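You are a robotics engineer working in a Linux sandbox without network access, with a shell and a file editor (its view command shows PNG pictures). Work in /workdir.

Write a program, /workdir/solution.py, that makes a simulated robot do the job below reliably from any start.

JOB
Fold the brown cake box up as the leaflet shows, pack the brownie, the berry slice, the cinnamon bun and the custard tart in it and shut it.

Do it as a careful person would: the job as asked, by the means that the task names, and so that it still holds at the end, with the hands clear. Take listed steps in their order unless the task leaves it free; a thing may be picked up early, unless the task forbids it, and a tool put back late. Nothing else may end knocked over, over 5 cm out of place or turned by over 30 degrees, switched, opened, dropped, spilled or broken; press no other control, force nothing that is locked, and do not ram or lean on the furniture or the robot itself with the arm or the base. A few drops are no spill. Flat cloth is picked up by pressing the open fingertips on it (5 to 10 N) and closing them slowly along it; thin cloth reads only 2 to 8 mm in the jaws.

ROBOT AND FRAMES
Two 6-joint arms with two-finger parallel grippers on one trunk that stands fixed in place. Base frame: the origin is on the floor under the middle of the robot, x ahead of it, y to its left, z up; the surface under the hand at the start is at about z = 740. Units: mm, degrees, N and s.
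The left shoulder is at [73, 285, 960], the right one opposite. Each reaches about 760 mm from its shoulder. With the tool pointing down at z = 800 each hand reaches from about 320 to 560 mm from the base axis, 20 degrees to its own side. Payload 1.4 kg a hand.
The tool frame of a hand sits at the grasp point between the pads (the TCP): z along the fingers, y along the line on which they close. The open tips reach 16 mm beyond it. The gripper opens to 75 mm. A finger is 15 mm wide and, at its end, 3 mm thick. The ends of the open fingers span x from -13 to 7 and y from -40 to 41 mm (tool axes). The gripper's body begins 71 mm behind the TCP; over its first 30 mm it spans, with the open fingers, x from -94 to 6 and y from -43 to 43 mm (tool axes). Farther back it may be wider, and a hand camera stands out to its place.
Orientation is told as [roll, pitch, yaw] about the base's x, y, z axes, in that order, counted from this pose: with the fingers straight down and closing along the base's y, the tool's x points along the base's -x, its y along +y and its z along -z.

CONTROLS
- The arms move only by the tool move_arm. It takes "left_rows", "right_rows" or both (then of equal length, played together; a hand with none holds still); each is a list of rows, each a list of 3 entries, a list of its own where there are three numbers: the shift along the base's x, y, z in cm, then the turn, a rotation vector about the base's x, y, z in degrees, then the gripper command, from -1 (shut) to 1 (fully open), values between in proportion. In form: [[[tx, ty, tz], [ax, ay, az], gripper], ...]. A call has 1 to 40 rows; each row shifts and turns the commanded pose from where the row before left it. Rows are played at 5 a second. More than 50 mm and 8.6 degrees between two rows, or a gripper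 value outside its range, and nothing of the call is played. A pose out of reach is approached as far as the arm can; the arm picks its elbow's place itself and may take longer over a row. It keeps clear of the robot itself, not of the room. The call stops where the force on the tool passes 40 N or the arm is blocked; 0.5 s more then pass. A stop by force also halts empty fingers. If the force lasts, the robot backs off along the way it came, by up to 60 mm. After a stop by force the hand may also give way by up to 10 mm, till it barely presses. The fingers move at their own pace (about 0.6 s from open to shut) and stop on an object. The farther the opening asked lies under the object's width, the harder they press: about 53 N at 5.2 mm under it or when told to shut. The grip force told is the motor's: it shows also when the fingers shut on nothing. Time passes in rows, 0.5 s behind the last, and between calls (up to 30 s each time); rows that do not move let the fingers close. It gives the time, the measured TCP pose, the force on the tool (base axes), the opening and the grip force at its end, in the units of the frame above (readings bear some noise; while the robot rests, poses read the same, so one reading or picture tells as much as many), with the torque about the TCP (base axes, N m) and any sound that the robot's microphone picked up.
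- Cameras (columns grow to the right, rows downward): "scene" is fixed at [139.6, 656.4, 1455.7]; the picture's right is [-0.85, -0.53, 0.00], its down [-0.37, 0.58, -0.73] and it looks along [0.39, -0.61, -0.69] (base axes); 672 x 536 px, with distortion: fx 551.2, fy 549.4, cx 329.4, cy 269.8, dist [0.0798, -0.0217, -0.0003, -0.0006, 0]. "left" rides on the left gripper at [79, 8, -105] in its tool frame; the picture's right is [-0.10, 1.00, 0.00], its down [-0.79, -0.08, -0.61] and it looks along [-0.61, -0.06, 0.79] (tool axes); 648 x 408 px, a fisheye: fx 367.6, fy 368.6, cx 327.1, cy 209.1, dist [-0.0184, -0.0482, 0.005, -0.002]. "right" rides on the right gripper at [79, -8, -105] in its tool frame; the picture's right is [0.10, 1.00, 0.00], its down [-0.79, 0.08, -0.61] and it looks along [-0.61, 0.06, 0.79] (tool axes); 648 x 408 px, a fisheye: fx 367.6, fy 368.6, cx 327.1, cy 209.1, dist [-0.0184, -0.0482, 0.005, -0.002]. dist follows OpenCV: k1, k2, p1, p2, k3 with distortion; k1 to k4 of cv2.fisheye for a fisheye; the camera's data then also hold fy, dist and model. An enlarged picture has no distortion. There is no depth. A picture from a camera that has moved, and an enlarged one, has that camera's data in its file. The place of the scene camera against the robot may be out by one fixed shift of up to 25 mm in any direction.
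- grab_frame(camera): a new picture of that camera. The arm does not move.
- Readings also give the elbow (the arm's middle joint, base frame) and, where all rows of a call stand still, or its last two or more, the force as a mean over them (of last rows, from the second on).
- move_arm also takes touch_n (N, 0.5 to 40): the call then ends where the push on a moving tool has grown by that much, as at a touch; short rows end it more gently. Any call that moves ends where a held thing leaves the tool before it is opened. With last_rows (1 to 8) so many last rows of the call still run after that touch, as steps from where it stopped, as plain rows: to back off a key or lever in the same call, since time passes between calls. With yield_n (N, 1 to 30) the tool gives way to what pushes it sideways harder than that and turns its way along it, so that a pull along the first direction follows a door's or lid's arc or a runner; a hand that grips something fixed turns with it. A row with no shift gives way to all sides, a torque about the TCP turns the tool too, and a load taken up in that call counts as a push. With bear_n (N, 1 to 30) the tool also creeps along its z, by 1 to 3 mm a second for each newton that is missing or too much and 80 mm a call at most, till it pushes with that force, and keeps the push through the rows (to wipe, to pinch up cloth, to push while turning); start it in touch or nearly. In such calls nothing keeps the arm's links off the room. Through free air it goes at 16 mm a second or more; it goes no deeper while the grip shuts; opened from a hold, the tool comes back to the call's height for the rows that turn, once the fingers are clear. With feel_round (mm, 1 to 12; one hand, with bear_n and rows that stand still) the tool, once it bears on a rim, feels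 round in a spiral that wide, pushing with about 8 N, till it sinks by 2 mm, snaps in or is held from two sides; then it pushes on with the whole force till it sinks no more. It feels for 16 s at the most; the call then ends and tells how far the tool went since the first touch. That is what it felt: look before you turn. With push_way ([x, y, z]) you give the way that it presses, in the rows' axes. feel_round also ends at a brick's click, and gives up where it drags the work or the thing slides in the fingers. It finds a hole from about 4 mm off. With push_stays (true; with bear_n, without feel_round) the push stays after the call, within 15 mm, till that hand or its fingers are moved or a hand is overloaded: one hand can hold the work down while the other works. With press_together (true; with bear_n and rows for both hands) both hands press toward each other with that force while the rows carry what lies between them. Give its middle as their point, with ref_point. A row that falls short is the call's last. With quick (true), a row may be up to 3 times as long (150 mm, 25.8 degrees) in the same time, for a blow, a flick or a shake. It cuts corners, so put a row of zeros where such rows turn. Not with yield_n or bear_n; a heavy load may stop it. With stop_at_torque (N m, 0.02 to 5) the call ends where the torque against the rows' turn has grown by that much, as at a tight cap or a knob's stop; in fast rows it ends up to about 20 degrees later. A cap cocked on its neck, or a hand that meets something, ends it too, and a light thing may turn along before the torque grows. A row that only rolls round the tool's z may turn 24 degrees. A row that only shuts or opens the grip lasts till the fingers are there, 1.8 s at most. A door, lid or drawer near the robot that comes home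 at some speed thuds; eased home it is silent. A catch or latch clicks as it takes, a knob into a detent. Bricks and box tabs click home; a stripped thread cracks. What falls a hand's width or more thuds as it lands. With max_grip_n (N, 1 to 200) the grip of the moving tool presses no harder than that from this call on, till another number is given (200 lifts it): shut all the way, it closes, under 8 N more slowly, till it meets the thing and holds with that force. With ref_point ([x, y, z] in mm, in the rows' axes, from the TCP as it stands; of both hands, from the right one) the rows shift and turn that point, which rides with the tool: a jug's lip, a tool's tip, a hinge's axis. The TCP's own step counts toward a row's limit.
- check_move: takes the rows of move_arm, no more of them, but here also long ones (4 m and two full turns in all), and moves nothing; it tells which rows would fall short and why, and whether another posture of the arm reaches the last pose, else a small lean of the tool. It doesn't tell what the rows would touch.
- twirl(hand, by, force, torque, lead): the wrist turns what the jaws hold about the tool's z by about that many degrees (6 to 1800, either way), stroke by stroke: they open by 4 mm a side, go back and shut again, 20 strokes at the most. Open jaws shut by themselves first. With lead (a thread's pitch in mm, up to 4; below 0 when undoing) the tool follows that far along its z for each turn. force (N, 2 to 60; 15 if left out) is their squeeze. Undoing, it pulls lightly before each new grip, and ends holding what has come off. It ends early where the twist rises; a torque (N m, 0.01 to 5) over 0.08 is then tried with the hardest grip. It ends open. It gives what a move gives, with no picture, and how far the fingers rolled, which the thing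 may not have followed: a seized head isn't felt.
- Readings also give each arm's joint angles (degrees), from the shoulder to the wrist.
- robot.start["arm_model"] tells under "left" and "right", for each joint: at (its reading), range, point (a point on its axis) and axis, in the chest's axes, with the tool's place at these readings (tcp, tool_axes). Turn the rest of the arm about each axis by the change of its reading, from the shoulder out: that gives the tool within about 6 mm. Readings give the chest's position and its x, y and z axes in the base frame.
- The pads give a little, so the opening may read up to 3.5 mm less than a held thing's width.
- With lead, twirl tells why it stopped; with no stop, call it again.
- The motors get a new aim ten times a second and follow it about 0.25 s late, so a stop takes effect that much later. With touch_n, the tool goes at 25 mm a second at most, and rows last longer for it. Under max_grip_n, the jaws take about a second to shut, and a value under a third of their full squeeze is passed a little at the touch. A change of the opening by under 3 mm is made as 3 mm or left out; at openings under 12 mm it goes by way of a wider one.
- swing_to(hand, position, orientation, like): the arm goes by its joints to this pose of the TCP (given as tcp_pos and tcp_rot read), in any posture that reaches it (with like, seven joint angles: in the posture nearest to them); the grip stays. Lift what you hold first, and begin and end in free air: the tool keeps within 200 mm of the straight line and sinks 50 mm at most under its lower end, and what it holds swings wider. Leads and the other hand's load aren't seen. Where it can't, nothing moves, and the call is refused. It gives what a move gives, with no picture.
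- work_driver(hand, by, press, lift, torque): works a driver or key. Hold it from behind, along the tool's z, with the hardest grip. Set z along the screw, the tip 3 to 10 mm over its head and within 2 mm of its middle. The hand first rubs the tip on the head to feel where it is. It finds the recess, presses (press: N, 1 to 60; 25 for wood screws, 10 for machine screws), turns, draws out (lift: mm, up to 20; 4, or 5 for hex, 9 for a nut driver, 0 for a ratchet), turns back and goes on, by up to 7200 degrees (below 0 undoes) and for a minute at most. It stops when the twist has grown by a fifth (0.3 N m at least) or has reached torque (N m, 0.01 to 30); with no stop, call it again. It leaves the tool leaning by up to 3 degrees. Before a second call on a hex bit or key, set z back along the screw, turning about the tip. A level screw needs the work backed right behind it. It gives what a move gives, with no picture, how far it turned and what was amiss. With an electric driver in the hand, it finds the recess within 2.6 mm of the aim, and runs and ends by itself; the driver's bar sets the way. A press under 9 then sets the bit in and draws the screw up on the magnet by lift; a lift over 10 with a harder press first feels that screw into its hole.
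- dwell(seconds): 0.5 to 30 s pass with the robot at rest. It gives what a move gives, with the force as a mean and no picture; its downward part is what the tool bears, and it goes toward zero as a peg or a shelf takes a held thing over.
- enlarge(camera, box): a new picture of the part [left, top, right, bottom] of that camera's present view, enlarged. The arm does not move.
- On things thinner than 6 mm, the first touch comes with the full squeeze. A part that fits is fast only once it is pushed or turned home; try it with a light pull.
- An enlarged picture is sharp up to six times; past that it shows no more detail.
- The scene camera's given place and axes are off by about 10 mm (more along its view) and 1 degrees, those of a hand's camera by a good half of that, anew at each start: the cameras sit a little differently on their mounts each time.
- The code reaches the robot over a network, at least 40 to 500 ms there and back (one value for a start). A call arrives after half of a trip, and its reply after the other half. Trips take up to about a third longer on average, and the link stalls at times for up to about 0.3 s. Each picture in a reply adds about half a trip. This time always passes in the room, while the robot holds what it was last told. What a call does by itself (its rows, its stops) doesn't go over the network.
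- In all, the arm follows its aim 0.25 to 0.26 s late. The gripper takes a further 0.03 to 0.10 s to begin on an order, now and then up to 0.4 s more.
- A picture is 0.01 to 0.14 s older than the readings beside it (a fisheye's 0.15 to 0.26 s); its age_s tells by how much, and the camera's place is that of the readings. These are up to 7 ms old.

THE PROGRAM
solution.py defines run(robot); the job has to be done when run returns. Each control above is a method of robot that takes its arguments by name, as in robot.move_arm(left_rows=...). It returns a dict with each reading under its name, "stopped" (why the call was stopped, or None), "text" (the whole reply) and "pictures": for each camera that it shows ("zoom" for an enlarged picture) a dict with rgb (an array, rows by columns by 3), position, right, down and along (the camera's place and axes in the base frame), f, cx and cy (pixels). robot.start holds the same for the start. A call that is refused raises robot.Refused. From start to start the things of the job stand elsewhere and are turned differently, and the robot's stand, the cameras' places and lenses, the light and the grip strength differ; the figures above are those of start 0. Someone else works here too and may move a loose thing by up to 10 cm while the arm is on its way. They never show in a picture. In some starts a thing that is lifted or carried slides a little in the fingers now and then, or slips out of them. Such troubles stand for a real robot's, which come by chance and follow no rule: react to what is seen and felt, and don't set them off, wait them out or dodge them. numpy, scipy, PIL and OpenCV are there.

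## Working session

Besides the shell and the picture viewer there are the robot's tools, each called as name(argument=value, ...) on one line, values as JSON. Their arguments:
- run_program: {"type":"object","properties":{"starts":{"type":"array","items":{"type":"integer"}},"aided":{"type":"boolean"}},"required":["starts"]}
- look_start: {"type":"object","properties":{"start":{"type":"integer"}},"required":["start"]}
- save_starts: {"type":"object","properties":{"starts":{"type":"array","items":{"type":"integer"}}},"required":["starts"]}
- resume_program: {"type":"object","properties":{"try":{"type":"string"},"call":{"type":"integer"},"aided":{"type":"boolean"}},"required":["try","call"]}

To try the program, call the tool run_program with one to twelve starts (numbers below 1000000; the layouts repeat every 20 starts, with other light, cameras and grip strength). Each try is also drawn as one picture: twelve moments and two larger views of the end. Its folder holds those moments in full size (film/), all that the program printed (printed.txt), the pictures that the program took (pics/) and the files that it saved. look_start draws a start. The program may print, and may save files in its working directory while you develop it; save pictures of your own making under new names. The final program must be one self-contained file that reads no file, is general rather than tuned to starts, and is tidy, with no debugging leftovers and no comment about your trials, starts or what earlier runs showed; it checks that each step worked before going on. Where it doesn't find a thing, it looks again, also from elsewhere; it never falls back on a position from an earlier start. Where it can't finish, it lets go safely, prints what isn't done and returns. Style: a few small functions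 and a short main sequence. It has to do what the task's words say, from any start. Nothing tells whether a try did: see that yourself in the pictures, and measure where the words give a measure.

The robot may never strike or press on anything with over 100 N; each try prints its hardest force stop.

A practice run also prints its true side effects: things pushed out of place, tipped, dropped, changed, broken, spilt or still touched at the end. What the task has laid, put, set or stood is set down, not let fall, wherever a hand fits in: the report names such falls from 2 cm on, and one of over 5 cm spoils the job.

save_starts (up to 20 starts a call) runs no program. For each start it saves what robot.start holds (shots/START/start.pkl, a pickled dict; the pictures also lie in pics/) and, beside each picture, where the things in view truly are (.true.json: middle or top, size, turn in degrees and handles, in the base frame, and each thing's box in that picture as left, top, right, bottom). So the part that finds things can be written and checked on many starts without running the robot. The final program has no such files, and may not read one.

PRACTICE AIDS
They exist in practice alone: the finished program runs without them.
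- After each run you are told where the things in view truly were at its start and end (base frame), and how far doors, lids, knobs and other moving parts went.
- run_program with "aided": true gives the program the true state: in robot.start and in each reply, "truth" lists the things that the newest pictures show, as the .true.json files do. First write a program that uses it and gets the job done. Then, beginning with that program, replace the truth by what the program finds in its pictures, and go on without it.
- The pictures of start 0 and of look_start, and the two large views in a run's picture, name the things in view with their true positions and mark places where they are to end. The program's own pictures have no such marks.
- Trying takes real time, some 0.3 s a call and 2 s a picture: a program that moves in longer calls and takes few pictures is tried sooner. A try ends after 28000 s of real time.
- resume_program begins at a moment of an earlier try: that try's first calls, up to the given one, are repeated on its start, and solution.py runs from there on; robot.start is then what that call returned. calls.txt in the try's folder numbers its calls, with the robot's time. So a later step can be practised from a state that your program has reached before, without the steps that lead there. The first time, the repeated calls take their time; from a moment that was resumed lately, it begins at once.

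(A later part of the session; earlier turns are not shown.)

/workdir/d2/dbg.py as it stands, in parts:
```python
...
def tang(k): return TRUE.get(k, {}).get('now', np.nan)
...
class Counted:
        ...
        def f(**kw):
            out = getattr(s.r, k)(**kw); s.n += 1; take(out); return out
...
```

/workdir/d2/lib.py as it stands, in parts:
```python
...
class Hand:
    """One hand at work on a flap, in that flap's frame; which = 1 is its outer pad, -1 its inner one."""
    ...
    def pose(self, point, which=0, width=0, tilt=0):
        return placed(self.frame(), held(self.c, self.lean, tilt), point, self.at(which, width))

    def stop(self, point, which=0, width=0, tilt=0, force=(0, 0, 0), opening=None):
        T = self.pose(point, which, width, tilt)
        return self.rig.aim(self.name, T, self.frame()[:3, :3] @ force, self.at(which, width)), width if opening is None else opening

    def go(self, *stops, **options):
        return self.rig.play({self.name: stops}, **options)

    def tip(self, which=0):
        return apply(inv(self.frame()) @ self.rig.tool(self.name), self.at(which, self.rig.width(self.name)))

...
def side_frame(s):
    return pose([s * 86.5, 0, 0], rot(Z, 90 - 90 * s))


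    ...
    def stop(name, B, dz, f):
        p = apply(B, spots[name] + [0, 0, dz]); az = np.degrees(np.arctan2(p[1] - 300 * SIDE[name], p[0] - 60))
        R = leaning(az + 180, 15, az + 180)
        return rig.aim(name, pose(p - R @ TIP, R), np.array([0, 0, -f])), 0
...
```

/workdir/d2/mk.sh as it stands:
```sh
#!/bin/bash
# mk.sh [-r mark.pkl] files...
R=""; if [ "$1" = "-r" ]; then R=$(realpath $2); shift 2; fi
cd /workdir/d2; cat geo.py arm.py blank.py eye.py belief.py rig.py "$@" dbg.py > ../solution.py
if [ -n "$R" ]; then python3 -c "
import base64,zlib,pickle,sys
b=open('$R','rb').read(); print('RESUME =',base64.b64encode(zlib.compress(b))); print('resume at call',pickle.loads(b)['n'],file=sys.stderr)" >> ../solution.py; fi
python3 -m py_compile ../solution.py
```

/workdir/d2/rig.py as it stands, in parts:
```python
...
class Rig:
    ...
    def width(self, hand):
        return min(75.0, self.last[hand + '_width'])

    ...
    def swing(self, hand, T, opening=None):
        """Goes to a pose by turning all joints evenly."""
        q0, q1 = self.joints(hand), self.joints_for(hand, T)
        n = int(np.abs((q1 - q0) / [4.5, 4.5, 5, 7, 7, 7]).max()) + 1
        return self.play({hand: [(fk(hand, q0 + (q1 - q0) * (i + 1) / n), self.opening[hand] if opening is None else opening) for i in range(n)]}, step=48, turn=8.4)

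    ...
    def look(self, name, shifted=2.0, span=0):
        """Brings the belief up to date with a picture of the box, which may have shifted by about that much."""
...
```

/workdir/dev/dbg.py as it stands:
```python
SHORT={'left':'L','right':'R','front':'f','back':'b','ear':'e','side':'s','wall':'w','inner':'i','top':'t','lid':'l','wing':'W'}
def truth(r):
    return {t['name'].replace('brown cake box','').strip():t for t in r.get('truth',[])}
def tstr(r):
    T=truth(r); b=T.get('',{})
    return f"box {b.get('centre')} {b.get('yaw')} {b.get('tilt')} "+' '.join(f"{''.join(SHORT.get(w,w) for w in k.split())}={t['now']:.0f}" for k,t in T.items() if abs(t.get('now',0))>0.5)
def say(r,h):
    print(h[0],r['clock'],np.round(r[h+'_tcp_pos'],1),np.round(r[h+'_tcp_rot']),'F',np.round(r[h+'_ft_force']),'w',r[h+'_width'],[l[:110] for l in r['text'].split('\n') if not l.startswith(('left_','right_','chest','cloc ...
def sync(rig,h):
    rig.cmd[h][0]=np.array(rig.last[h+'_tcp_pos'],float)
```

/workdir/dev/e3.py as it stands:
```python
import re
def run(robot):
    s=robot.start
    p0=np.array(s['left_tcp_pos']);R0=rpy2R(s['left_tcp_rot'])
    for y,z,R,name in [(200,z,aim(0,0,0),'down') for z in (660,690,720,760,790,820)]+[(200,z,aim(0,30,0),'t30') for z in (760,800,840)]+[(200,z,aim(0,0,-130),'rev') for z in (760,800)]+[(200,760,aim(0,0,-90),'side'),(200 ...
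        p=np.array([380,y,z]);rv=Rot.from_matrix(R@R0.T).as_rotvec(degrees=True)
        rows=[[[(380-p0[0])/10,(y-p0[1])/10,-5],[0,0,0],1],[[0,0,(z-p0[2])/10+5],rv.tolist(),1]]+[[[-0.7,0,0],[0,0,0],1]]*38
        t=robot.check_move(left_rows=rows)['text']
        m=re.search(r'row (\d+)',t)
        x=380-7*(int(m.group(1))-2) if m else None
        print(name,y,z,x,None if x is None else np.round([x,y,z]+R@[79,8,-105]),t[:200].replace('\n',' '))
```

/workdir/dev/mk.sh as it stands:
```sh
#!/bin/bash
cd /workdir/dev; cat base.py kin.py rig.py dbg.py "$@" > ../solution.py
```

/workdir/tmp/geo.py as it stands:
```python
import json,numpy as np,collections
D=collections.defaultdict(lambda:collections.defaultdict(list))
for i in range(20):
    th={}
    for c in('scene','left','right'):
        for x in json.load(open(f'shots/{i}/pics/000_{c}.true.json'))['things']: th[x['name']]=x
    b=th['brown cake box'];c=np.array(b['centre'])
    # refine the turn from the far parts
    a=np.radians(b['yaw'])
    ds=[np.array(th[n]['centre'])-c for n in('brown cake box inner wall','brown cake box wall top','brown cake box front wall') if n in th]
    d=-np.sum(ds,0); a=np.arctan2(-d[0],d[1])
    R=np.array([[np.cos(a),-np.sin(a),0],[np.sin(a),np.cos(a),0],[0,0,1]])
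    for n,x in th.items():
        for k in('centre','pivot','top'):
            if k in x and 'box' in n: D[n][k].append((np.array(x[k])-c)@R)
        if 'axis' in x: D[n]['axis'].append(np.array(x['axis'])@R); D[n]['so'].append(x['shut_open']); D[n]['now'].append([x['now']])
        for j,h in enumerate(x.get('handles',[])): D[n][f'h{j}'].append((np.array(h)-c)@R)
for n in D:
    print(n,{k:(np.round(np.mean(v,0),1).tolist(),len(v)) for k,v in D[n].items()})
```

```bash
cd /workdir; cat d2/eye.py d2/belief.py d2/rig.py
```

```text
# ---------------------------------------------------------------- seeing

FINGER = [np.array([[6, 22.3, -46], [6.3, 17.8, -36], [5.3, 7.75, -9], [6.4, 2.8, 14]]), np.array([[6.5, 2, 15.3], [6.5, 0.8, 15.3]]),
          np.array([[4.5, 0, 16], [-5, 0, 16], [-18, 0.1, 2], [-37.3, 1.3, -20]])]


def prepare(pic):
    """Adds a picture's brightness and its brownness."""
    rgb = cv2.GaussianBlur(pic['rgb'].astype(np.float32), (0, 0), 0.8)
    pic['grey'], pic['brown'] = rgb.mean(2), rgb[..., 0] - rgb[..., 2]
    pic['clear'] = np.ones(rgb.shape[:2], bool)
    return pic


def finger_outline(width):
    parts = [along(line, step) for line, step in zip(FINGER, (3, 0.3, 2.5))]
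    P, ways = np.vstack([p[0] for p in parts]) + [0, width / 2, 0], np.vstack([p[1] for p in parts])
    return np.vstack([P, P * [1, -1, 1]]), np.vstack([-ways, ways * [1, -1, 1]])


def solve(residuals, x, information, rounds=2, soft=1.0):
    """Robust Gauss-Newton steps on residuals(x), with x expected near zero; gives x and its information."""
    for _ in range(rounds):
        r = residuals(x)
        J = np.column_stack([(residuals(x + d) - r) * 100 for d in np.eye(len(x)) / 100])
        step = np.zeros(len(x))
        for _ in range(6):
            w = 1 / (1 + ((r + J @ step) / soft)**2)
            H = J.T * w @ J * GRAIN / soft**2 + information
            step = -np.linalg.solve(H, J.T @ (w * r) * GRAIN / soft**2 + information @ x)
        x = x + step
    return x, H


GRAIN = 0.3


def camera_in_hand(pic, mount, width):
    """Where the camera truly sits in the tool's frame, from the fingers' outline; and the share of it that was found."""
    P, ways = finger_outline(width)

    def seen(x):
        T = inv(mount @ twist(x))
        return image_normals(pic, apply(T, P), ways @ T[:3, :3].T)

    n = seen(np.zeros(6))[1]
    shifts = np.stack(np.meshgrid(*[np.arange(-21, 22, 1.5)] * 3), -1).reshape(-1, 3)
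    uv, light = project(pic, apply(inv(mount), P[::2]) - shifts[:, None]), np.log(cv2.GaussianBlur(pic['grey'], (0, 0), 1.5) + 10)
    contrast = np.clip(sample(light, uv + 3 * n[::2]) - sample(light, uv - 3 * n[::2]), -0.5, 0.5).sum(1)
    x = np.r_[shifts[contrast.argmax()], 0, 0, 0]
    for reach in (6, 4, 3):
        (uv, n), s = seen(x), np.arange(-reach - 1, reach + 2.0)
        profile = sample(pic['grey'], uv[:, None] + s[:, None] * n[:, None])
        offset, height = best_step(profile[:, 2:] - profile[:, :-2], s[1:-1])
        goal, good = uv + offset[:, None] * n, height > 8
        x, _ = solve(lambda x: ((seen(x)[0] - goal) * n).sum(1)[good], x, np.diag(1 / np.array([8, 8, 8, 0.4, 0.4, 0.4])**2), soft=reach / 10)
    return mount @ twist(x), np.mean(good & (np.abs(((seen(x)[0] - goal) * n).sum(1)) < 0.7))


def hide_gripper(pic, mount, width):
    """Marks the part of a hand camera's picture that its own gripper covers."""
    covered = np.zeros(pic['grey'].shape, np.uint8)
    finger = np.vstack([FINGER[0], FINGER[2], [[-80, 0, -68], [7, 0, -72], [7, 25, -72], [7, 25, -58]]]) + [0, width / 2, 0]
    palm = np.array([[x, y, z] for x, z in ((9, -66), (9, -100), (-90, -70)) for y in np.linspace(-45, 45, 7)])
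    for part in (finger, finger * [1, -1, 1], palm):
        cv2.fillConvexPoly(covered, cv2.convexHull(project(pic, apply(inv(mount), part)).astype(np.int32)), 1)
    pic['clear'] = cv2.dilate(covered, np.ones((7, 7), np.uint8)) == 0


def find_edges(pic, places, reach):
    """Looks across each of the box's expected edges for the real one: index, pixel found, normal; and how many were sought."""
    i, uv, n, outline = visible_edges(pic, places)
    if reach > 12:
        i, uv, n, outline = i[outline], uv[outline], n[outline], outline[outline]
    if not len(i):
        return i, uv, n, 0
    s = np.arange(-reach - 3, reach + 4.0)
    at = uv[:, None] + s[:, None] * n[:, None]
    grey, brown = (sum(sample(pic[k], at + d * n[:, None, ::-1] * [1, -1]) for d in (-1.5, 0, 1.5)) / 3 for k in ('grey', 'brown'))
    tint, before, after = brown / (grey + 10), slice(0, -6), slice(6, None)
    drop = (brown[:, 2:-4] - brown[:, 4:-2]) * (tint[:, before] > 0.25) * (tint[:, after] < 0.25) * (grey[:, after] > 0.5 * grey[:, before])
    change = np.abs(grey[:, 2:-4] - grey[:, 4:-2]) * (tint[:, before] > 0.25) * (tint[:, after] > 0.25)
    offset, height = best_step(np.where(outline[:, None], drop, change), s[3:-3])
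    goal = uv + offset[:, None] * n
    good = (height > 5) & (sample(pic['clear'].astype(np.float32), goal)[:] > 0.9)
    return i[good], goal[good], n[good], len(i)


# ---------------------------------------------------------------- what is known

CREASES = [name for name in PANELS if name != 'floor' and name[0] != 'tab']
SLACK = np.array([1.3, 1.3, 1.3, 0.3, 0.3, 0.3])
TABLE = 740.0


class Belief:
    """One Gaussian over the errors of the arms and the scene camera, the box's place and its crease angles."""

    def __init__(self):
        spreads = {'box': [150, 150, 4, 0.2, 0.2, 30], 'scene': [15, 15, 15, 1, 1, 1], **{name: [0.05] for name in CREASES}}
        for hand in SIDE:
            spreads[hand], spreads[hand, 'slack'] = [1, 1, 1, 2, 2, 2, 5, 5, 3], SLACK
        ends = np.cumsum([len(s) for s in spreads.values()])
        self.at = {name: np.arange(end - len(s), end) for (name, s), end in zip(spreads.items(), ends)}
        self.mean, self.cov = np.zeros(ends[-1]), np.diag(np.concatenate(list(spreads.values()))**2)
        self.mean[self.at['box'][:3]] = 380, 120, TABLE

    def box(self, m=None):
        return twist((self.mean if m is None else m)[self.at['box']])

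    def angles(self, m=None):
        return {name: (self.mean if m is None else m)[self.at[name][0]] for name in CREASES}

    def spread(self, name):
        return np.sqrt(np.diag(self.cov)[self.at[name]])

    def error(self, hand, q):
        """The matrix that gives, from the mean, how far the tool truly lies from its reading at these joint angles."""
        T, points, axes = chain(hand, q)
        A = np.zeros((6, len(self.mean)))
        shift = np.vstack([np.radians(np.cross(axes, T[:3, 3] - points)), np.eye(3)])
        A[:, self.at[hand]] = np.hstack([shift @ T[:3, :3], np.vstack([axes, np.zeros((3, 3))]) @ T[:3, :3]]).T
        A[:, self.at[hand, 'slack']] = np.eye(6)
        return A

    def loosen(self, name, spread, keep=1.0):
        i = self.at[name]
        self.mean[i] *= keep
        self.cov[i] *= keep
        self.cov[:, i] *= keep
        self.cov[i, i] += np.square(spread)

    def expect(self, crease, angle, spread):
        self.loosen(crease, spread, keep=0)
        self.mean[self.at[crease]] = angle

    def places(self, m, camera):
        T = inv(camera(m)) @ self.box(m)
        return {name: T @ place for name, place in folded(self.angles(m)).items()}

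    def fit(self, pic, camera, start, reaches):
        """Fits the box's edges to a picture; camera(mean) is its pose. Gives mean, covariance, edges matched and sought."""
        x, H = start - self.mean, inv(self.cov)
        for reach in reaches:
            i, goal, n, sought = find_edges(pic, self.places(self.mean + x, camera), reach)

            def residuals(x):
                return ((project(pic, edge_points(self.places(self.mean + x, camera), i)[0]) - goal) * n).sum(1)

            if len(i) < 10:
                return self.mean, self.cov, 0, max(sought, 1)
            x, H = solve(residuals, x, inv(self.cov), rounds=1, soft=max(reach / 5, 0.7))
        return self.mean + x, inv(H), int((np.abs(residuals(x)) < 1.2).sum()), sought

    def search(self, pic, camera, span):
        """The mean with the box shifted and turned to where its outline best parts brown from not brown."""
        places, view = self.places(self.mean, camera), inv(camera(self.mean))
        P, ways = edge_points(places, slice(None, None, 9))
        P = np.vstack([P + s * unit(np.cross(ways, P)) for s in (-11, 11)])
        card = np.isfinite(cast(places, unit(P))[0])
        P, weight = apply(inv(places['floor']), P), np.where(card, 1 / card.sum(), -0.7 / (~card).sum())
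        tint = pic['brown'] / (pic['grey'] + 10)
        score = np.where(pic['clear'], np.where((tint > 0.25) & (tint < 0.9), 1, -1), 0).astype(np.float32)
        score = np.pad(cv2.GaussianBlur(score, (0, 0), 3), 1)
        shifts = np.stack(np.meshgrid(*[np.arange(-span, span + 1, 10.0)] * 2, [0]), -1).reshape(-1, 3)
        best = (-np.inf, None)
        for turn in range(-48, 49, 4):
            m = self.mean.copy()
            m[self.at['box'][5]] += turn
            fits = sample(score, project(pic, apply(view, apply(self.box(m), P) + shifts[:, None])) + 1) @ weight
            m[self.at['box'][:3]] += shifts[fits.argmax()]
            best = max(best, (fits.max(), m), key=lambda b: b[0])
        return best[1]


# ---------------------------------------------------------------- the robot

TIP = np.array([0, 0, 16.0])


class Trouble(Exception):
    """A step did not work."""


class Rig:
    """The robot, moved by where its hands truly are."""

    def __init__(self, robot):
        self.robot, self.last, self.belief = robot, robot.start, Belief()
        self.command = {hand: self.reading(hand) for hand in SIDE}
        self.opening = {hand: 75.0 for hand in SIDE}
        self.told = {hand: inv(self.reading(hand)) @ camera_pose(robot.start['pictures'][hand]) for hand in SIDE}
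        self.mount, self.looked_from = {}, dict(self.command)

    def reading(self, hand):
        return pose(self.last[hand + '_tcp_pos'], Rotation.from_euler('xyz', self.last[hand + '_tcp_rot'], degrees=True).as_matrix() @ DOWN)

    def joints(self, hand):
        return np.delete(np.array(self.last[hand + '_joint angles'], float), 2)

    def width(self, hand):
        return min(75.0, self.last[hand + '_width'])

    def tool(self, hand):
        """Where the tool truly is."""
        return self.reading(hand) @ twist(self.belief.error(hand, self.joints(hand)) @ self.belief.mean)

    def joints_for(self, hand, T):
        q = ik(hand, T)
        for _ in range(2):
            if np.isnan(q[0]):
                raise Trouble(f'the {hand} hand cannot reach {T[:3, 3].round()}')
            q = ik(hand, T @ inv(twist(self.belief.error(hand, q) @ self.belief.mean)))
        if np.isnan(q[0]):
            raise Trouble(f'the {hand} hand cannot reach {T[:3, 3].round()}')
        return q

    def aim(self, hand, T, force=None, at=TIP):
        """The pose to command so that the soft arm comes to T, pushing with that force at that point of the tool."""
        q = self.joints_for(hand, T)
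        return fk(hand, q if force is None else q + torques(hand, q, force, at) / STIFFNESS)

    def steps(self, hand, way, step, turn):
        """Divides a list of (commanded pose, opening) into rows' worth."""
        steps, last = [], self.command[hand]
        for T, opening in way:
            shift, spin = T[:3, 3] - last[:3, 3], untwist(T @ inv(last))[3:]
            n = int(max(np.linalg.norm(shift) / step, np.linalg.norm(spin) / turn)) + 1
            steps += [(pose(last[:3, 3] + shift * i / n, twist(np.r_[0, 0, 0, spin * i / n])[:3, :3] @ last[:3, :3]), opening) for i in range(1, n + 1)]
            last = T
        return steps

    def row(self, hand, T, opening):
        shift, spin = T[:3, 3] - self.command[hand][:3, 3], untwist(T @ inv(self.command[hand]))[3:]
        self.command[hand], self.opening[hand] = T, opening
        return [(shift / 10).tolist(), spin.tolist(), float(np.clip(opening / 37.5 - 1, -1, 1))]

    def play(self, ways, step=40, turn=8, wait=0, **options):
        """Moves one hand or both along their ways; false if that was stopped."""
        while ways:
            steps = {hand: self.steps(hand, way, step, turn) for hand, way in ways.items()}
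            count = max(map(len, steps.values())) + wait
            steps = {hand: s + s[-1:] * (count - len(s)) for hand, s in steps.items()}
            self.last = self.robot.move_arm(**{hand + '_rows': [self.row(hand, *s) for s in steps[hand][:40]] for hand in steps}, **options)
            note(self, ways)
            played, stopped = 40, self.last['stopped']
            if stopped:
                self.command.update({hand: self.reading(hand) for hand in ways})
                if 'left the tool' not in str(stopped):
                    return False
                played = int(re.search(r'stopped in row (\d+)', self.last['text'])[1]) - 1
            ways, wait = {hand: s[played:] for hand, s in steps.items() if s[played:]}, 0
        return True

    def go(self, hand, T, opening=None, force=None, at=TIP, **options):
        return self.play({hand: [(self.aim(hand, T, force, at), self.opening[hand] if opening is None else opening)]}, **options)

    def grip(self, hand, opening, **options):
        return self.play({hand: [(self.command[hand], opening)]}, **options)

    def settle(self, hand, T, within=0.8):
        """Takes up what the joints' friction leaves of a move through free air."""
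        for _ in range(4):
            if np.linalg.norm(apply(self.tool(hand), TIP) - apply(T, TIP)) < within:
                break
            q = ik(hand, self.command[hand]) + self.joints_for(hand, T) - ik(hand, self.reading(hand))
            if np.isnan(q[0]) or not self.play({hand: [(fk(hand, q), self.opening[hand])]}):
                break

    def swing(self, hand, T, opening=None):
        """Goes to a pose by turning all joints evenly."""
        q0, q1 = self.joints(hand), self.joints_for(hand, T)
        n = int(np.abs((q1 - q0) / [4.5, 4.5, 5, 7, 7, 7]).max()) + 1
        return self.play({hand: [(fk(hand, q0 + (q1 - q0) * (i + 1) / n), self.opening[hand] if opening is None else opening) for i in range(n)]}, step=48, turn=8.4)

    def picture(self, name):
        """A new picture, and the function that gives its camera's true pose from the belief's mean."""
        self.last = {**self.last, **self.robot.grab_frame(camera=name)}
        pic = prepare(self.last['pictures'][name])
        if name == 'scene':
            return pic, lambda m: camera_pose(pic) @ twist(m[self.belief.at['scene']])
        if name not in self.mount:
            self.mount[name], share = camera_in_hand(pic, self.told[name], self.width(name))
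            print('mount', name, untwist(inv(self.told[name]) @ self.mount[name]), share)
        hide_gripper(pic, self.mount[name], self.width(name))
        read, error = camera_pose(pic) @ inv(self.told[name]), self.belief.error(name, self.joints(name))
        moved = untwist(inv(self.looked_from[name]) @ read)
        keep = 0.9 * np.exp(-np.linalg.norm(moved / [150, 150, 150, 40, 40, 40]))
        self.belief.loosen((name, 'slack'), SLACK * np.sqrt(1 - keep**2), keep)
        self.looked_from[name] = read
        return pic, lambda m: read @ twist(error @ m) @ self.mount[name]

    def look(self, name, shifted=2.0, span=0):
        """Brings the belief up to date with a picture of the box, which may have shifted by about that much."""
        pic, camera = self.picture(name)
        belief = self.belief
        belief.loosen('box', np.array([1, 1, 0, 0, 0, 0.4]) * shifted)
        start = belief.search(pic, camera, span) if span else belief.mean
        mean, cov, matched, sought = belief.fit(pic, camera, start, (40, 25, 12, 6, 3) if span or shifted > 4 else (20, 12, 6, 3))
        good = matched > 30 and matched > 0.5 * sought
        if good:
            belief.mean, belief.cov = mean, cov
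        noted(self, name, pic, camera, mean, matched, sought)
        return good
```

```bash
cd /workdir; cat d2/lib.py d2/e3.py d2/dbg.py; head -60 runs/025_start30/printed.txt
```

```text
def held(c, lean, tilt):
    """The tool's axes in a flap's frame (x outward, z up): closing along x, its camera toward c * y, leaning toward the camera, tilted inward."""
    return rot(Y, -tilt) @ rot(X, -c * lean) @ np.column_stack([c * Y, c * X, -Z])


def placed(frame, R, point, at):
    return frame @ pose(np.asarray(point, float) - R @ at, R)


class Hand:
    """One hand at work on a flap, in that flap's frame; which = 1 is its outer pad, -1 its inner one."""

    def __init__(self, rig, name, frame, c, lean):
        self.rig, self.name, self.local, self.c, self.lean = rig, name, frame, c, lean

    def frame(self):
        return self.rig.belief.box() @ self.local

    def at(self, which, width):
        return np.array([np.interp(self.lean, [-5, 5], [-5, 6.5]), self.c * which * width / 2, 16])

    def pose(self, point, which=0, width=0, tilt=0):
        return placed(self.frame(), held(self.c, self.lean, tilt), point, self.at(which, width))

    def stop(self, point, which=0, width=0, tilt=0, force=(0, 0, 0), opening=None):
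        T = self.pose(point, which, width, tilt)
        return self.rig.aim(self.name, T, self.frame()[:3, :3] @ force, self.at(which, width)), width if opening is None else opening

    def go(self, *stops, **options):
        return self.rig.play({self.name: stops}, **options)

    def tip(self, which=0):
        return apply(inv(self.frame()) @ self.rig.tool(self.name), self.at(which, self.rig.width(self.name)))

    def tell(self, what):
        r, h = self.rig.last, self.name
        print(what, h[0], self.tip(-1), self.tip(1), 'w%.1f/%.0fN' % (r[h + '_width'], r[h + '_gripper_force']), 'F', np.round(-np.array(r[h + '_ft_force']) @ self.frame()[:3, :3]), tstr())


def side_frame(s):
    return pose([s * 86.5, 0, 0], rot(Z, 90 - 90 * s))


def bite(h, y, angle):
    reach = 51.2 * np.cos(np.radians(angle)) + 1.5 * np.sin(np.radians(angle))
    w = reach + 14
    h.go(h.stop([reach + 4, y, 0], 1, w, -6, (0, 0, -2)), h.stop([-10, y, 3], -1, w, -3, (0, 0, -3)), h.stop([-10, y, 3], -1, w, -3, (0, 0, -15)), step=8)
    h.rig.grip(h.name, 0, max_grip_n=7, wait=5)
    h.tell('bite')


def tilt(h, y, by):
    h.go(h.stop([h.tip(-1)[0], y, 3], -1, h.rig.width(h.name), by, (0, 0, -15), 0), turn=4)
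    h.tell('tilt')


def let_go(h, y):
    h.go((h.rig.command[h.name], 70), h.stop([-12, y, 14], -1, 70), step=10)


def raise_side(rig, s):
    a, b = Hand(rig, 'left', side_frame(s), s, 28), Hand(rig, 'right', side_frame(s), -s, 30)
    for h in (a, b):
        h.go(h.stop([57, h.c * 72, 75], 1, 66), h.stop([57, h.c * 72, 20], 1, 66, -5))
        rig.look(h.name, shifted=3)
    bite(a, a.c * 72, 0); tilt(a, a.c * 72, 4)
    bite(b, b.c * 72, 7); let_go(a, a.c * 72); tilt(b, b.c * 72, 25)
    bite(a, a.c * 72, 32); let_go(b, b.c * 72); tilt(a, a.c * 72, 18)
    bite(b, b.c * 72, 53)
    a.go((rig.command[a.name], 70), a.stop([-12, a.c * 72, 14], -1, 70), a.stop([-12, a.c * 90, 70], -1, 70), a.stop([-60, a.c * 150, 120], -1, 70), step=25)
    y = b.c * 72
    b.go(*[b.stop([-2, y, 3], -1, w, 0, (0, 0, -12)) for w in (24, 16, 7)], max_grip_n=30, wait=2); b.tell('close')
    b.lean = 20
    for t in (15, 30, 45, 52):
        b.go(b.stop([-3, y, 4], -1, 7, t, (0, 0, -12)), turn=5); b.tell('fork')
    b.go(b.stop([-3, y, 4], -1, 7, 10, (0, 0, -8)), turn=6); b.tell('back')
    b.lean = 30
    b.go(b.stop([-6, y, 8], -1, 45, 0), b.stop([-6, y, 70], -1, 60, 0), step=15); b.tell('free')
    rig.belief.expect(('side', s), 68, 8)
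    rig.look(a.name, shifted=5); rig.look(b.name)


def fold_ear(rig, s, t):
    name = 'left' if t > 0 else 'right'
    w, h = Hand(rig, name, side_frame(s), s * t, 35), Hand(rig, OTHER[name], side_frame(s), -s * t, 30)
    wall = hinge([0, 0, 1.5], -Y, rig.belief.angles()['side', s])
    h.go(h.stop([-86.5, h.c * 80, 70], 0, 70), h.stop([-86.5, h.c * 80, 3], 0, 70, 0, (0, 0, -2)), h.stop([-86.5, h.c * 80, 3], 0, 70, 0, (0, 0, -12)), step=20)
    w.go(w.stop([32, w.c * 135, 75], -1, 75), w.stop([32, w.c * 135, 24], -1, 75), step=20); w.tell('behind')
    for a in (0, 30, 60, 90, 120, 140, 160):
        r = np.radians(a); rho = 42
        p = np.array([2 - rho * np.sin(r), w.c * (88.3 + rho * np.cos(r)), 24]) + 5 * np.array([np.cos(r), w.c * np.sin(r), 0])
        w.go(w.stop(p, -1, 75, 0, -1.5 * np.array([np.cos(r), w.c * np.sin(r), 0])), step=8); w.tell('a%d' % a)
    w.go(w.stop([-12, w.c * 48, 20], -1, 45), w.stop([-4, w.c * 48, 20], -1, 25), w.stop([-1.5, w.c * 48, 20], 0, 0), wait=4, max_grip_n=15, step=5); w.tell('pinch')
    w.go(w.stop([-1.5, w.c * 48, 20], 0, 50), w.stop([-1.5, w.c * 48, 75], 0, 50), step=10); w.tell('free')
    h.go(h.stop([-86.5, h.c * 80, 70], 0, 70), step=20)
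    rig.belief.expect(('ear', s, t), 90, 10); rig.belief.loosen(('side', s), 4)
    rig.look(h.name, shifted=5)


def leaning(heading, lean, camera):
    """The tool's axes with its camera toward one heading, then leaning toward another (degrees about z)."""
    return rot(rot(Z, heading) @ Y, lean) @ rot(Z, camera) @ np.diag([1.0, -1, -1])


def drag(rig, goal):
    spots = {'left': np.array([76, 306, 3.0]), 'right': np.array([-74, -188, 3.0])}
    def stop(name, B, dz, f):
        p = apply(B, spots[name] + [0, 0, dz]); az = np.degrees(np.arctan2(p[1] - 300 * SIDE[name], p[0] - 60))
        R = leaning(az + 180, 15, az + 180)
        return rig.aim(name, pose(p - R @ TIP, R), np.array([0, 0, -f])), 0
    B = rig.belief.box()
    for name in spots: rig.swing(name, stop(name, B, 60, 0)[0], 0)
    rig.play({name: [stop(name, B, 12, 0), stop(name, B, 0, 6)] for name in spots}, step=12)
    d = untwist(goal @ inv(B)); shift = goal[:3, 3] - B[:3, 3]
    way = [pose(B[:3, 3] + shift * f * [1, 1, 0], rot(Z, d[5] * f) @ B[:3, :3]) for f in np.linspace(0, 1, 11)[1:]]
    rig.play({name: [stop(name, W, 0, 6) for W in way] for name in spots}, step=20, wait=2)
    print('tips', [apply(inv(goal) @ rig.tool(n), TIP) for n in spots], [rig.last[n + '_ft_force'] for n in spots], tstr())
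    rig.play({name: [(stop(name, goal, 80, 0)[0], 75)] for name in spots}, step=20)
    rig.belief.mean[rig.belief.at['box'][[0, 1, 5]]] = untwist(goal)[[0, 1, 5]]


def trial(rig):
    if stage(rig, 'a'):
        rig.look('left', span=250); rig.look('scene', shifted=0)
        drag(rig, pose([400, 110, 740], rot(Z, -18)))
        for name in ('left', 'right'):
            h = Hand(rig, name, side_frame(1), SIDE[name], 30)
            rig.swing(name, h.pose([-20, h.c * 120, 130]))
            rig.look(name, shifted=20, span=60)
        raise_side(rig, 1)
    if stage(rig, 'b'): raise_side(rig, -1)
    if stage(rig, 'c'): fold_ear(rig, 1, -1)
    if stage(rig, 'd'): pass


import pickle
np.set_printoptions(precision=1, suppress=True, linewidth=200)
LOG = []
TRUE = {}
NAMES = {'front wall': 'front', 'wall top': 'rim', 'inner wall': 'inner', 'back wall': 'back', 'lid': 'lid', 'lid flap': 'tuck'}
for _n, _s in (('left', -1), ('right', 1)):
    NAMES.update({_n + ' side': ('side', _s), _n + ' front ear': ('ear', _s, -1), _n + ' back ear': ('ear', _s, 1), _n + ' lid wing': ('wing', _s)})
def short(k): return k if isinstance(k, str) else k[0] + ''.join('-+'[s > 0] for s in k[1:])
def take(r):
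    for t in r.get('truth') or []:
        n = t['name'].replace('brown cake box', '').strip()
        TRUE[NAMES.get(n, n or 'box')] = t
def tang(k): return TRUE.get(k, {}).get('now', np.nan)
def tstr(r=None):
    if r: take(r)
    b = TRUE.get('box', {})
    return 'T[%s %s%s %s]' % (' '.join('%.0f' % v for v in b.get('centre', [])), b.get('yaw'), ' tilt%s' % b['tilt'] if b.get('tilt') else '', ' '.join('%s=%.0f' % (short(k), t['now']) for k, t in TRUE.items() if abs(t.get('now', 0)) > .7))
def bstr(b, m=None):
    x = (b.mean if m is None else m)[b.at['box']]
    return 'B[%.0f %.0f %.1f %.1f %s]' % (*x[:3], x[5], ' '.join('%s=%.0f' % (short(k), a) for k, a in b.angles(m).items() if abs(a) > .7))
def note(rig, ways):
    take(rig.last)
    odd = [l[:160] for l in rig.last['text'].split('\n') if not l.startswith(('left_', 'right_', 'chest', 'clock', 'stops so')) and 'joints allow' not in l]
    if odd: print('  ! %.0f' % rig.last['clock'], odd)
    LOG.append({'r': {k: v for k, v in rig.last.items() if k != 'pictures'}, 'cmd': dict(rig.command)})
def noted(rig, name, pic, camera, mean, matched, sought):
    take(rig.last)
    im = pic['rgb'].copy()
    i, uv, n, outline = visible_edges(pic, rig.belief.places(mean, camera))
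    for p, o in zip(uv, outline): cv2.circle(im, tuple((p * 8).astype(int).tolist()), 8, (0, 255, 255) if o else (255, 0, 0), -1, cv2.LINE_AA, 3)
    k = len(LOG); cv2.imwrite('v%03d_%s.jpg' % (k, name), im[:, :, ::-1])
    LOG.append({'r': {k: v for k, v in rig.last.items() if k != 'pictures'}, 'pic': {k: v for k, v in pic.items() if k not in ('grey', 'brown', 'clear')}, 'cam': name, 'mean': mean, 'cov': rig.belief.cov.copy(), 'mount': dict(rig.mount), 'told': rig.told, 'true': dict(TRUE)})
    if VERBOSE: print('  v%03d %s %d/%d' % (k, name, matched, sought), bstr(rig.belief, mean), tstr())
VERBOSE = True
def tips(rig, h):
    T = inv(rig.belief.box()) @ rig.tool(h); w = rig.width(h)
    return np.round(apply(T, [[0, -w / 2, 16], [0, w / 2, 16]]), 1)
def say(rig, h, what=''):
    r = rig.last
    print(what, '%.0fs' % r['clock'], h[0], *tips(rig, h), 'w%.1f/%.0fN' % (r[h + '_width'], r[h + '_gripper_force']), 'F', np.round(-np.array(r[h + '_ft_force']) @ rig.belief.box()[:3, :3]), tstr())
class Counted:
    def __init__(s, robot, n): s.r, s.n, s.start, s.Refused = robot, n, robot.start, robot.Refused
    def __getattr__(s, k):
        def f(**kw):
            out = getattr(s.r, k)(**kw); s.n += 1; take(out); return out
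        return f
def mark(rig, name):
    d = {k: v for k, v in rig.__dict__.items() if k not in ('robot', 'belief', 'last')}
    pickle.dump({'rig': d, 'belief': rig.belief.__dict__, 'last': {k: v for k, v in rig.last.items() if k != 'pictures'}, 'n': rig.robot.n, 'name': name, 'true': TRUE}, open('mark_%s.pkl' % name, 'wb'))
    print('== mark', name, 'call', rig.robot.n, '%.0fs' % rig.last['clock'], tstr())
STAGE = [None]
def stage(rig, name):
    """True if this stage is to be run."""
    if STAGE[0] in (None, name):
        STAGE[0] = None; mark(rig, name); return True
    return False
def run(robot):
    take(robot.start)
    if 'RESUME' in globals():
        import base64, zlib
        d = pickle.loads(zlib.decompress(base64.b64decode(RESUME)))
        rig = Rig.__new__(Rig); rig.__dict__.update(d['rig']); rig.belief = Belief(); rig.belief.__dict__.update(d['belief'])
        rig.last, rig.robot, STAGE[0] = d['last'], Counted(robot, d['n']), d['name']; TRUE.update(d['true'])
    else: rig = Rig(Counted(robot, 0))
    try: trial(rig)
    finally: pickle.dump(LOG, open('log.pkl', 'wb'))
== mark a call 0 0s T[368 164 741 2.0 ]
mount left [-7.3  4.4  3.2  0.1 -0.  -0.7] 0.94
  v000 left 139/143 B[370 163 740.4 1.3 ] T[368 164 741 2.0 ]
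  v001 scene 276/351 B[368 163 740.7 2.9 ] T[368 164 741 2.0 ]
tips [array([ 64.6, 309.2,   1.6]), array([ -65.1, -175.8,    5.1])] [[-3.4, 1.3, 4.7], [4.1, 2.3, 4.2]] T[393 141 741 -12.0 ]
  v008 left 126/129 B[386 136 741.1 -11.6 ] T[393 140 742 -12.0 ]
mount right [-1.8 -4.5 -5.5 -0.1  0.  -0.3] 0.94
  v010 right 169/173 B[387 138 740.5 -12.8 ] T[393 140 742 -12.0 ]
  v012 left 107/129 B[386 137 740.5 -11.6 ] T[393 140 742 -12.0 ]
  v014 right 154/190 B[385 137 740.5 -12.1 ] T[393 140 742 -12.0 ]
bite l [-4.8 73.5  0.9] [52.7 72.7 -1.5] w57.5/5N F [  1.  -1. -14.] T[395 140 741 -12.0 ]
tilt l [-0.6 72.9  1.3] [37.  72.8  3.4] w37.7/0N F [  1.  -1. -12.] T[395 139 741 -12.0 ]
bite r [ 32.  -72.8  -0.4] [ 32.  -72.8  -0.4] w0.0/42N F [  0.   1. -17.] T[397 139 742 -12.0 ]
tilt r [ 31.2 -74.   -0.4] [ 31.2 -74.   -0.4] w0.0/43N F [  2.   1. -17.] T[396 139 742 -12.0 ]
bite l [30.  72.2  0.8] [30.  72.2  0.8] w0.0/14N F [  2.  -1. -13.] T[396 138 742 -12.0 ]
tilt l [27.  71.8  0.8] [27.  71.8  0.8] w0.0/14N F [  0.  -2. -15.] T[392 144 742 -14.0 ]
bite r [-12.5 -73.5   0. ] [ 43.4 -73.3  -2.3] w55.9/7N F [ -2.   1. -15.] T[392 144 741 -14.0 ]
close r [ -0.4 -72.8   1.1] [  6.3 -72.8   1.1] w6.7/2N F [ -1.  -0. -13.] T[390 144 742 -14.0 ]
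fork r [ -0.7 -72.7   2. ] [  5.1 -72.7   3.6] w6.0/0N F [ -1.  -1. -12.] T[390 144 742 -14.0 ]
fork r [ -1.5 -72.9   2.8] [  3.5 -72.9   5.8] w5.8/0N F [  0.  -1. -12.] T[390 144 742 -14.0 ]
fork r [ -2.1 -72.9   3.1] [  2.  -73.    7.2] w5.8/0N F [  0.   0. -11.] T[390 144 742 -14.0 ]
fork r [ -2.5 -73.1   3.3] [  0.9 -73.1   7.7] w5.5/0N F [  0.   0. -11.] T[390 144 742 -14.0 ]
back r [  0.5 -72.2   2.7] [  6.6 -72.2   3.9] w6.2/0N F [-1.  0. -6.] T[391 144 742 -14.0 ]
free r [ -5.5 -72.9  67.2] [ 54.5 -73.3  67.3] w60.0/0N F [-1. -2.  1.] T[386 147 742 -15.0 ]
  v036 left 96/138 B[381 143 740.3 -14.6 side+=51] T[386 147 742 -15.0 ]
  v037 right 126/215 B[379 144 740.4 -14.8 side+=50] T[386 147 742 -15.0 ]
== mark b call 38 86s T[386 147 742 -15.0 ]
  v039 left 78/116 B[378 144 738.7 -14.2 side+=50] T[386 147 742 -15.0 ]
  v041 right 101/183 B[379 144 738.5 -14.4 side+=50] T[386 147 742 -15.0 ]
bite l [  0.1 -73.8   1.8] [ 56.1 -73.1   0.2] w56.1/7N F [ -1.   4. -21.] T[384 147 741 -15.0 ]
tilt l [ -0.3 -74.1   2.1] [ 55.6 -73.5   5.6] w56.1/7N F [ -1.   1. -13.] T[384 147 741 -15.0 side-=6]
bite r [-7.5 78.6  0.8] [56.6 78.4 -2.6] w64.2/7N F [ -2.  -5. -20.] T[384 147 741 -15.0 side-=6]
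tilt r [-1.8 77.3  2.8] [35.5 76.6 19.1] w40.7/0N F [  4.  -2. -13.] T[382 147 741 -15.0 ]
bite l [ 12.2 -72.2   2.1] [ 50.8 -71.4   2.3] w38.6/5N F [ -1.   2. -21.] T[380 146 742 -16.0 ]
tilt l [ 17.4 -72.1   3.2] [ 34.1 -72.2   8.2] w17.5/0N F [ -0.  -1. -10.] T[379 147 741 -16.0 ]
bite r [ 2.8 75.4  1.3] [45.8 75.5  1. ] w43.0/5N F [ -1.  -5. -21.] T[376 149 742 -15.0 ]
close r [ 3.  75.1  2. ] [13.8 75.1  2.3] w10.8/0N F [ -2.  -2. -16.] T[376 149 742 -15.0 ]
fork r [ 2.8 74.4  2.9] [10.  74.4  4.9] w7.4/0N F [ -1.  -0. -11.] T[376 149 742 -15.0 ]
fork r [ 2.4 74.6  3. ] [ 8.8 74.5  6.8] w7.4/0N F [ -2.  -1. -10.] T[376 149 742 -15.0 ]
fork r [ 1.8 74.5  3.6] [ 6.8 74.5  8.7] w7.1/0N F [-3. -3. -9.] T[376 149 742 -15.0 ]
fork r [ 1.6 74.   3.9] [ 5.7 74.   9.4] w6.9/0N F [ 1.  3. -9.] T[376 149 742 -15.0 ]
back r [ 2.6 74.2  3.6] [10.1 74.2  5.1] w7.6/0N F [-0.  1. -8.] T[376 149 742 -15.0 ]
free r [-6.1 70.6 68.7] [54.2 70.7 68.7] w60.3/0N F [ 1. -0.  2.] T[380 149 742 -15.0 ]
  v063 left 77/157 B[356 146 737.8 -13.7 side-=78 side+=50] T[380 149 742 -15.0 ]
  v064 right 65/173 B[372 149 738.4 -14.6 side-=69 side+=50] T[380 149 742 -15.0 ]
== mark c call 65 150s T[380 149 742 -15.0 ]
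behind r [  32.7 -132.7   26.4] [ 107.7 -133.    26.7] w75.0/0N F [-1. -1.  0.] T[380 149 741 -15.0 ]
a0 r [   0.2 -131.1   21.3] [  75.2 -130.5   19.8] w75.0/0N F [-2. -2.  1.] T[380 149 741 -15.0 ]
a30 r [ -21.1 -126.7   23.2] [  53.8 -126.    21.6] w75.0/0N F [-2. -1.  1.] T[380 149 741 -15.0 ]
a60 r [ -36.2 -110.6   23.1] [  38.8 -110.    22.5] w75.0/0N F [-2. -1.  0.] T[380 149 741 -15.0 ]
a90 r [-40.2 -87.3  26.9] [ 34.8 -86.9  27.1] w75.0/0N F [ 1.  2. -0.] T[380 149 741 -15.0 ]
a120 r [-34.9 -65.4  26.6] [ 40.1 -65.1  27.7] w75.0/0N F [ 1.  3. -1.] T[380 149 741 -15.0 ]
a140 r [-24.3 -53.1  28.3] [ 50.6 -53.   30.2] w75.0/0N F [ 1.  2. -0.] T[380 149 741 -15.0 ]
a160 r [-12.3 -45.4  27.2] [ 62.7 -46.   28.8] w75.0/0N F [2. 3. 0.] T[380 149 741 -15.0 ]
pinch r [-18.6 -46.5  20.5] [ 14.3 -46.4  20.5] w32.9/0N F [ 0. -0.  1.] T[380 149 741 -15.0 ]
free r [-27.  -47.5  73.6] [ 22.9 -47.4  73.6] w49.9/0N F [-1. -1.  0.] T[380 149 741 -15.0 ]
  v077 left 37/102 B[379 147 738.5 -16.0 side-=79 side+=50 ear+-=90] T[380 149 742 -15.0 ]
== mark d call 78 172s T[380 149 742 -15.0 ]
```

View /workdir/start0/pics/000_scene.png

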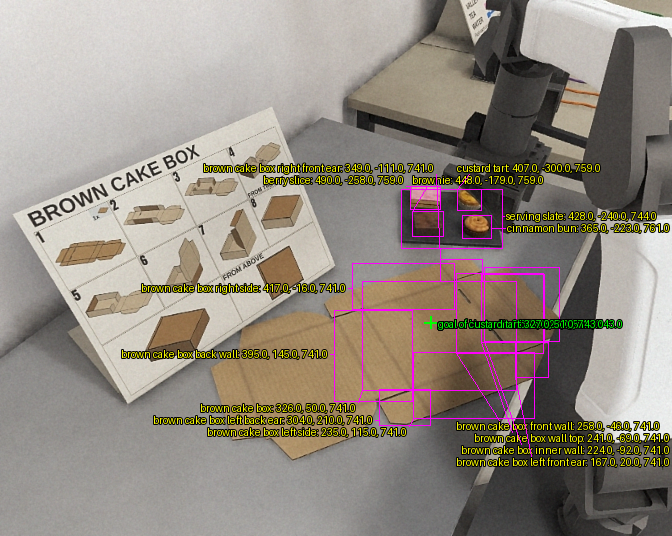

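```bash
cd /workdir; ls; ls runs; ls runs/025_start30 runs/025_start30/film; cat shots/0/pics/000_scene.true.json | head -c 5000; nproc
```

```text
__pycache__
d2
dev
pics
runs
shots
solution.py
start0
tmp
002_start0
003_start2
004_start1
005_start1
006_start3
007_start3
008_start3
009_start3
010_start8
011_start10
012_start1
012_start21
013_start23
013_start3
014_start23
015_start23
016_start23
017_start23
018_start23
019_start21
020_start21
021_start21
022_start21
023_start30
024_start30
025_start30
runs/025_start30:
calls.txt
film
film.png
log.pkl
mark_a.pkl
mark_b.pkl
mark_c.pkl
mark_d.pkl
pics
printed.txt
solution.py
v000_left.jpg
v001_scene.jpg
v008_left.jpg
v010_right.jpg
v012_left.jpg
v014_right.jpg
v036_left.jpg
v037_right.jpg
v039_left.jpg
v041_right.jpg
v063_left.jpg
v064_right.jpg
v077_left.jpg

runs/025_start30/film:
00_0s.png
01_12s.png
02_22s.png
03_48s.png
04_59s.png
05_72s.png
06_84s.png
07_100s.png
08_116s.png
09_143s.png
10_161s.png
11_172s.png
{"time_s": 0.0, "things": [{"name": "brown cake box", "centre": [326.0, 50.0, 741.0], "size": [173.0, 183.0, 3.0], "yaw": -36.0, "tilt": 0, "foot_top_z": [740.0, 743.0], "box": [362, 281, 516, 390]}, {"name": "brownie", "centre": [448.0, -179.0, 759.0], "size": [52.0, 52.0, 22.0], "yaw": -60.0, "tilt": 0, "foot_top_z": [748.0, 770.0], "box": [412, 211, 443, 236]}, {"name": "brown cake box inside", "top": [327.0, 51.0, 743.0], "size": [146.0, 146.0], "yaw": -36.0}, {"name": "berry slice", "centre": [490.0, -258.0, 759.0], "size": [46.0, 58.0, 22.0], "yaw": -66.0, "tilt": 0, "foot_top_z": [748.0, 770.0], "box": [410, 186, 440, 209]}, {"name": "cinnamon bun", "centre": [365.0, -223.0, 761.0], "size": [54.0, 54.0, 27.0], "yaw": -43.0, "tilt": 0, "foot_top_z": [748.0, 775.0], "box": [462, 215, 491, 238]}, {"name": "custard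 tart", "centre": [407.0, -300.0, 759.0], "size": [54.0, 54.0, 22.0], "yaw": -63.0, "tilt": 0, "foot_top_z": [748.0, 770.0], "box": [457, 189, 481, 210]}, {"name": "brown cake box front wall", "centre": [258.0, -46.0, 741.0], "moves": "turns", "axis": [-0.81, 0.58, 0.0], "pivot": [273.0, -25.0, 741.0], "now": -0.0, "shut_open": [90.0, 0.0], "box": [456, 273, 543, 353]}, {"name": "brown cake box wall top", "centre": [241.0, -69.0, 741.0], "moves": "turns", "axis": [-0.81, 0.58, 0.0], "pivot": [243.0, -66.0, 741.0], "now": -0.0, "shut_open": [90.0, 0.0], "box": [481, 274, 544, 342]}, {"name": "brown cake box inner wall", "centre": [224.0, -92.0, 741.0], "handles": [[214.0, -106.0, 741.0]], "moves": "turns", "axis": [-0.81, 0.58, 0.0], "pivot": [239.0, -72.0, 741.0], "now": 0.0, "shut_open": [90.0, 0.0], "box": [484, 267, 559, 341]}, {"name": "brown cake box left front ear", "centre": [167.0, 20.0, 741.0], "handles": [[162.0, -5.0, 741.0]], "moves": "turns", "axis": [-0.81, 0.58, 0.0], "pivot": [183.0, 44.0, 741.0], "now": -0.0, "shut_open": [90.0, 0.0], "box": [515, 342, 548, 377]}, {"name": "brown cake box left side", "centre": [235.0, 115.0, 741.0], "moves": "turns", "axis": [0.58, 0.81, 0.0], "pivot": [256.0, 100.0, 741.0], "now": 0.0, "shut_open": [90.0, 0.0], "box": [413, 352, 534, 418]}, {"name": "brown cake box right front ear", "centre": [349.0, -111.0, 741.0], "handles": [[332.0, -127.0, 741.0]], "moves": "turns", "axis": [-0.81, 0.58, 0.0], "pivot": [366.0, -88.0, 741.0], "now": -0.0, "shut_open": [90.0, 0.0], "box": [440, 259, 482, 281]}, {"name": "brown cake box right side", "centre": [417.0, -16.0, 741.0], "moves": "turns", "axis": [-0.58, -0.81, 0.0], "pivot": [397.0, -1.0, 741.0], "now": 0.0, "shut_open": [90.0, 0.0], "box": [352, 263, 454, 309]}, {"name": "serving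 slate", "centre": [428.0, -240.0, 744.0], "size": [170.0, 190.0, 8.0], "yaw": -63.0, "tilt": 0, "foot_top_z": [740.0, 748.0], "box": [401, 189, 502, 248]}, {"name": "brown cake box back wall", "centre": [395.0, 145.0, 741.0], "moves": "turns", "axis": [0.81, -0.58, 0.0], "pivot": [380.0, 124.0, 741.0], "now": -0.0, "shut_open": [90.0, 0.0], "box": [334, 310, 412, 401]}, {"name": "brown cake box left back ear", "centre": [304.0, 210.0, 741.0], "handles": [[325.0, 222.0, 741.0]], "moves": "turns", "axis": [0.81, -0.58, 0.0], "pivot": [286.0, 187.0, 741.0], "now": 0.0, "shut_open": [90.0, 0.0], "box": [379, 389, 430, 425]}]}2
```

```bash
cd /workdir; cat > d2/e4.py <<'EOF'


def one(rig, lean, grip, press, xin=-10, y=40):
    h = Hand(rig, 'left', side_frame(1), 1, lean)
    w = 55 - xin
    h.go(h.stop([55, y, 25], 1, w, -5), step=20, max_grip_n=200)
    rig.look('left', shifted=2)
    h.go(h.stop([55, y, 0], 1, w, -5, (0, 0, -2)), h.stop([xin, y, 3], -1, w, -3, (0, 0, -3)), h.stop([xin, y, 3], -1, w, -3, (0, 0, -press / 2)), h.stop([xin, y, 3], -1, w, -3, (0, 0, -press)), step=8)
    rig.grip('left', 0, max_grip_n=grip, wait=5)
    s = 'L%d g%d p%d x%d: in %.1f,%.1f out %.1f,%.1f w%.1f/%.0f |' % (lean, grip, press, xin, *h.tip(-1)[::2], *h.tip(1)[::2], rig.width('left'), rig.last['left_gripper_force'])
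    x, w = h.tip(-1)[0], rig.width('left')
    for t in (0, 3, 6, 9, 12, 16, 22, 30):
        h.go(h.stop([x, y, 3], -1, w, t, (0, 0, -press), 0), turn=2)
        s += ' %.1f(%.1f,%.1f)' % (tang(('side', 1)), h.tip(1)[2] - h.tip(-1)[2], rig.width('left'))
        if rig.width('left') < w - 7: break
    print(s)
    h.go(h.stop([x, y, 30], -1, w, 0, opening=0), step=10)


def trial(rig):
    global VERBOSE
    VERBOSE = False
    rig.look('left', span=250); rig.look('scene', shifted=0)
    h = Hand(rig, 'left', side_frame(1), 1, 20)
    rig.swing('left', h.pose([-20, 60, 130])); rig.look('left', shifted=10)
    for lean, grip, press, xin in [(25, 8, 16, -10), (25, 12, 20, -10), (25, 18, 28, -10), (0, 8, 16, -10), (0, 12, 20, -10), (0, 18, 28, -10), (-20, 12, 20, -10), (10, 12, 20, -10), (25, 12, 20, -20), (25, 12, 20, -6), (25, 25, 30, -16)]:
        try: one(rig, lean, grip, press, xin)
        except Trouble as e: print(e)
        if tang(('side', 1)) > 2: print('stays', tang(('side', 1))); break
EOF
d2/mk.sh lib.py e4.py
```

```text
(no output)
```

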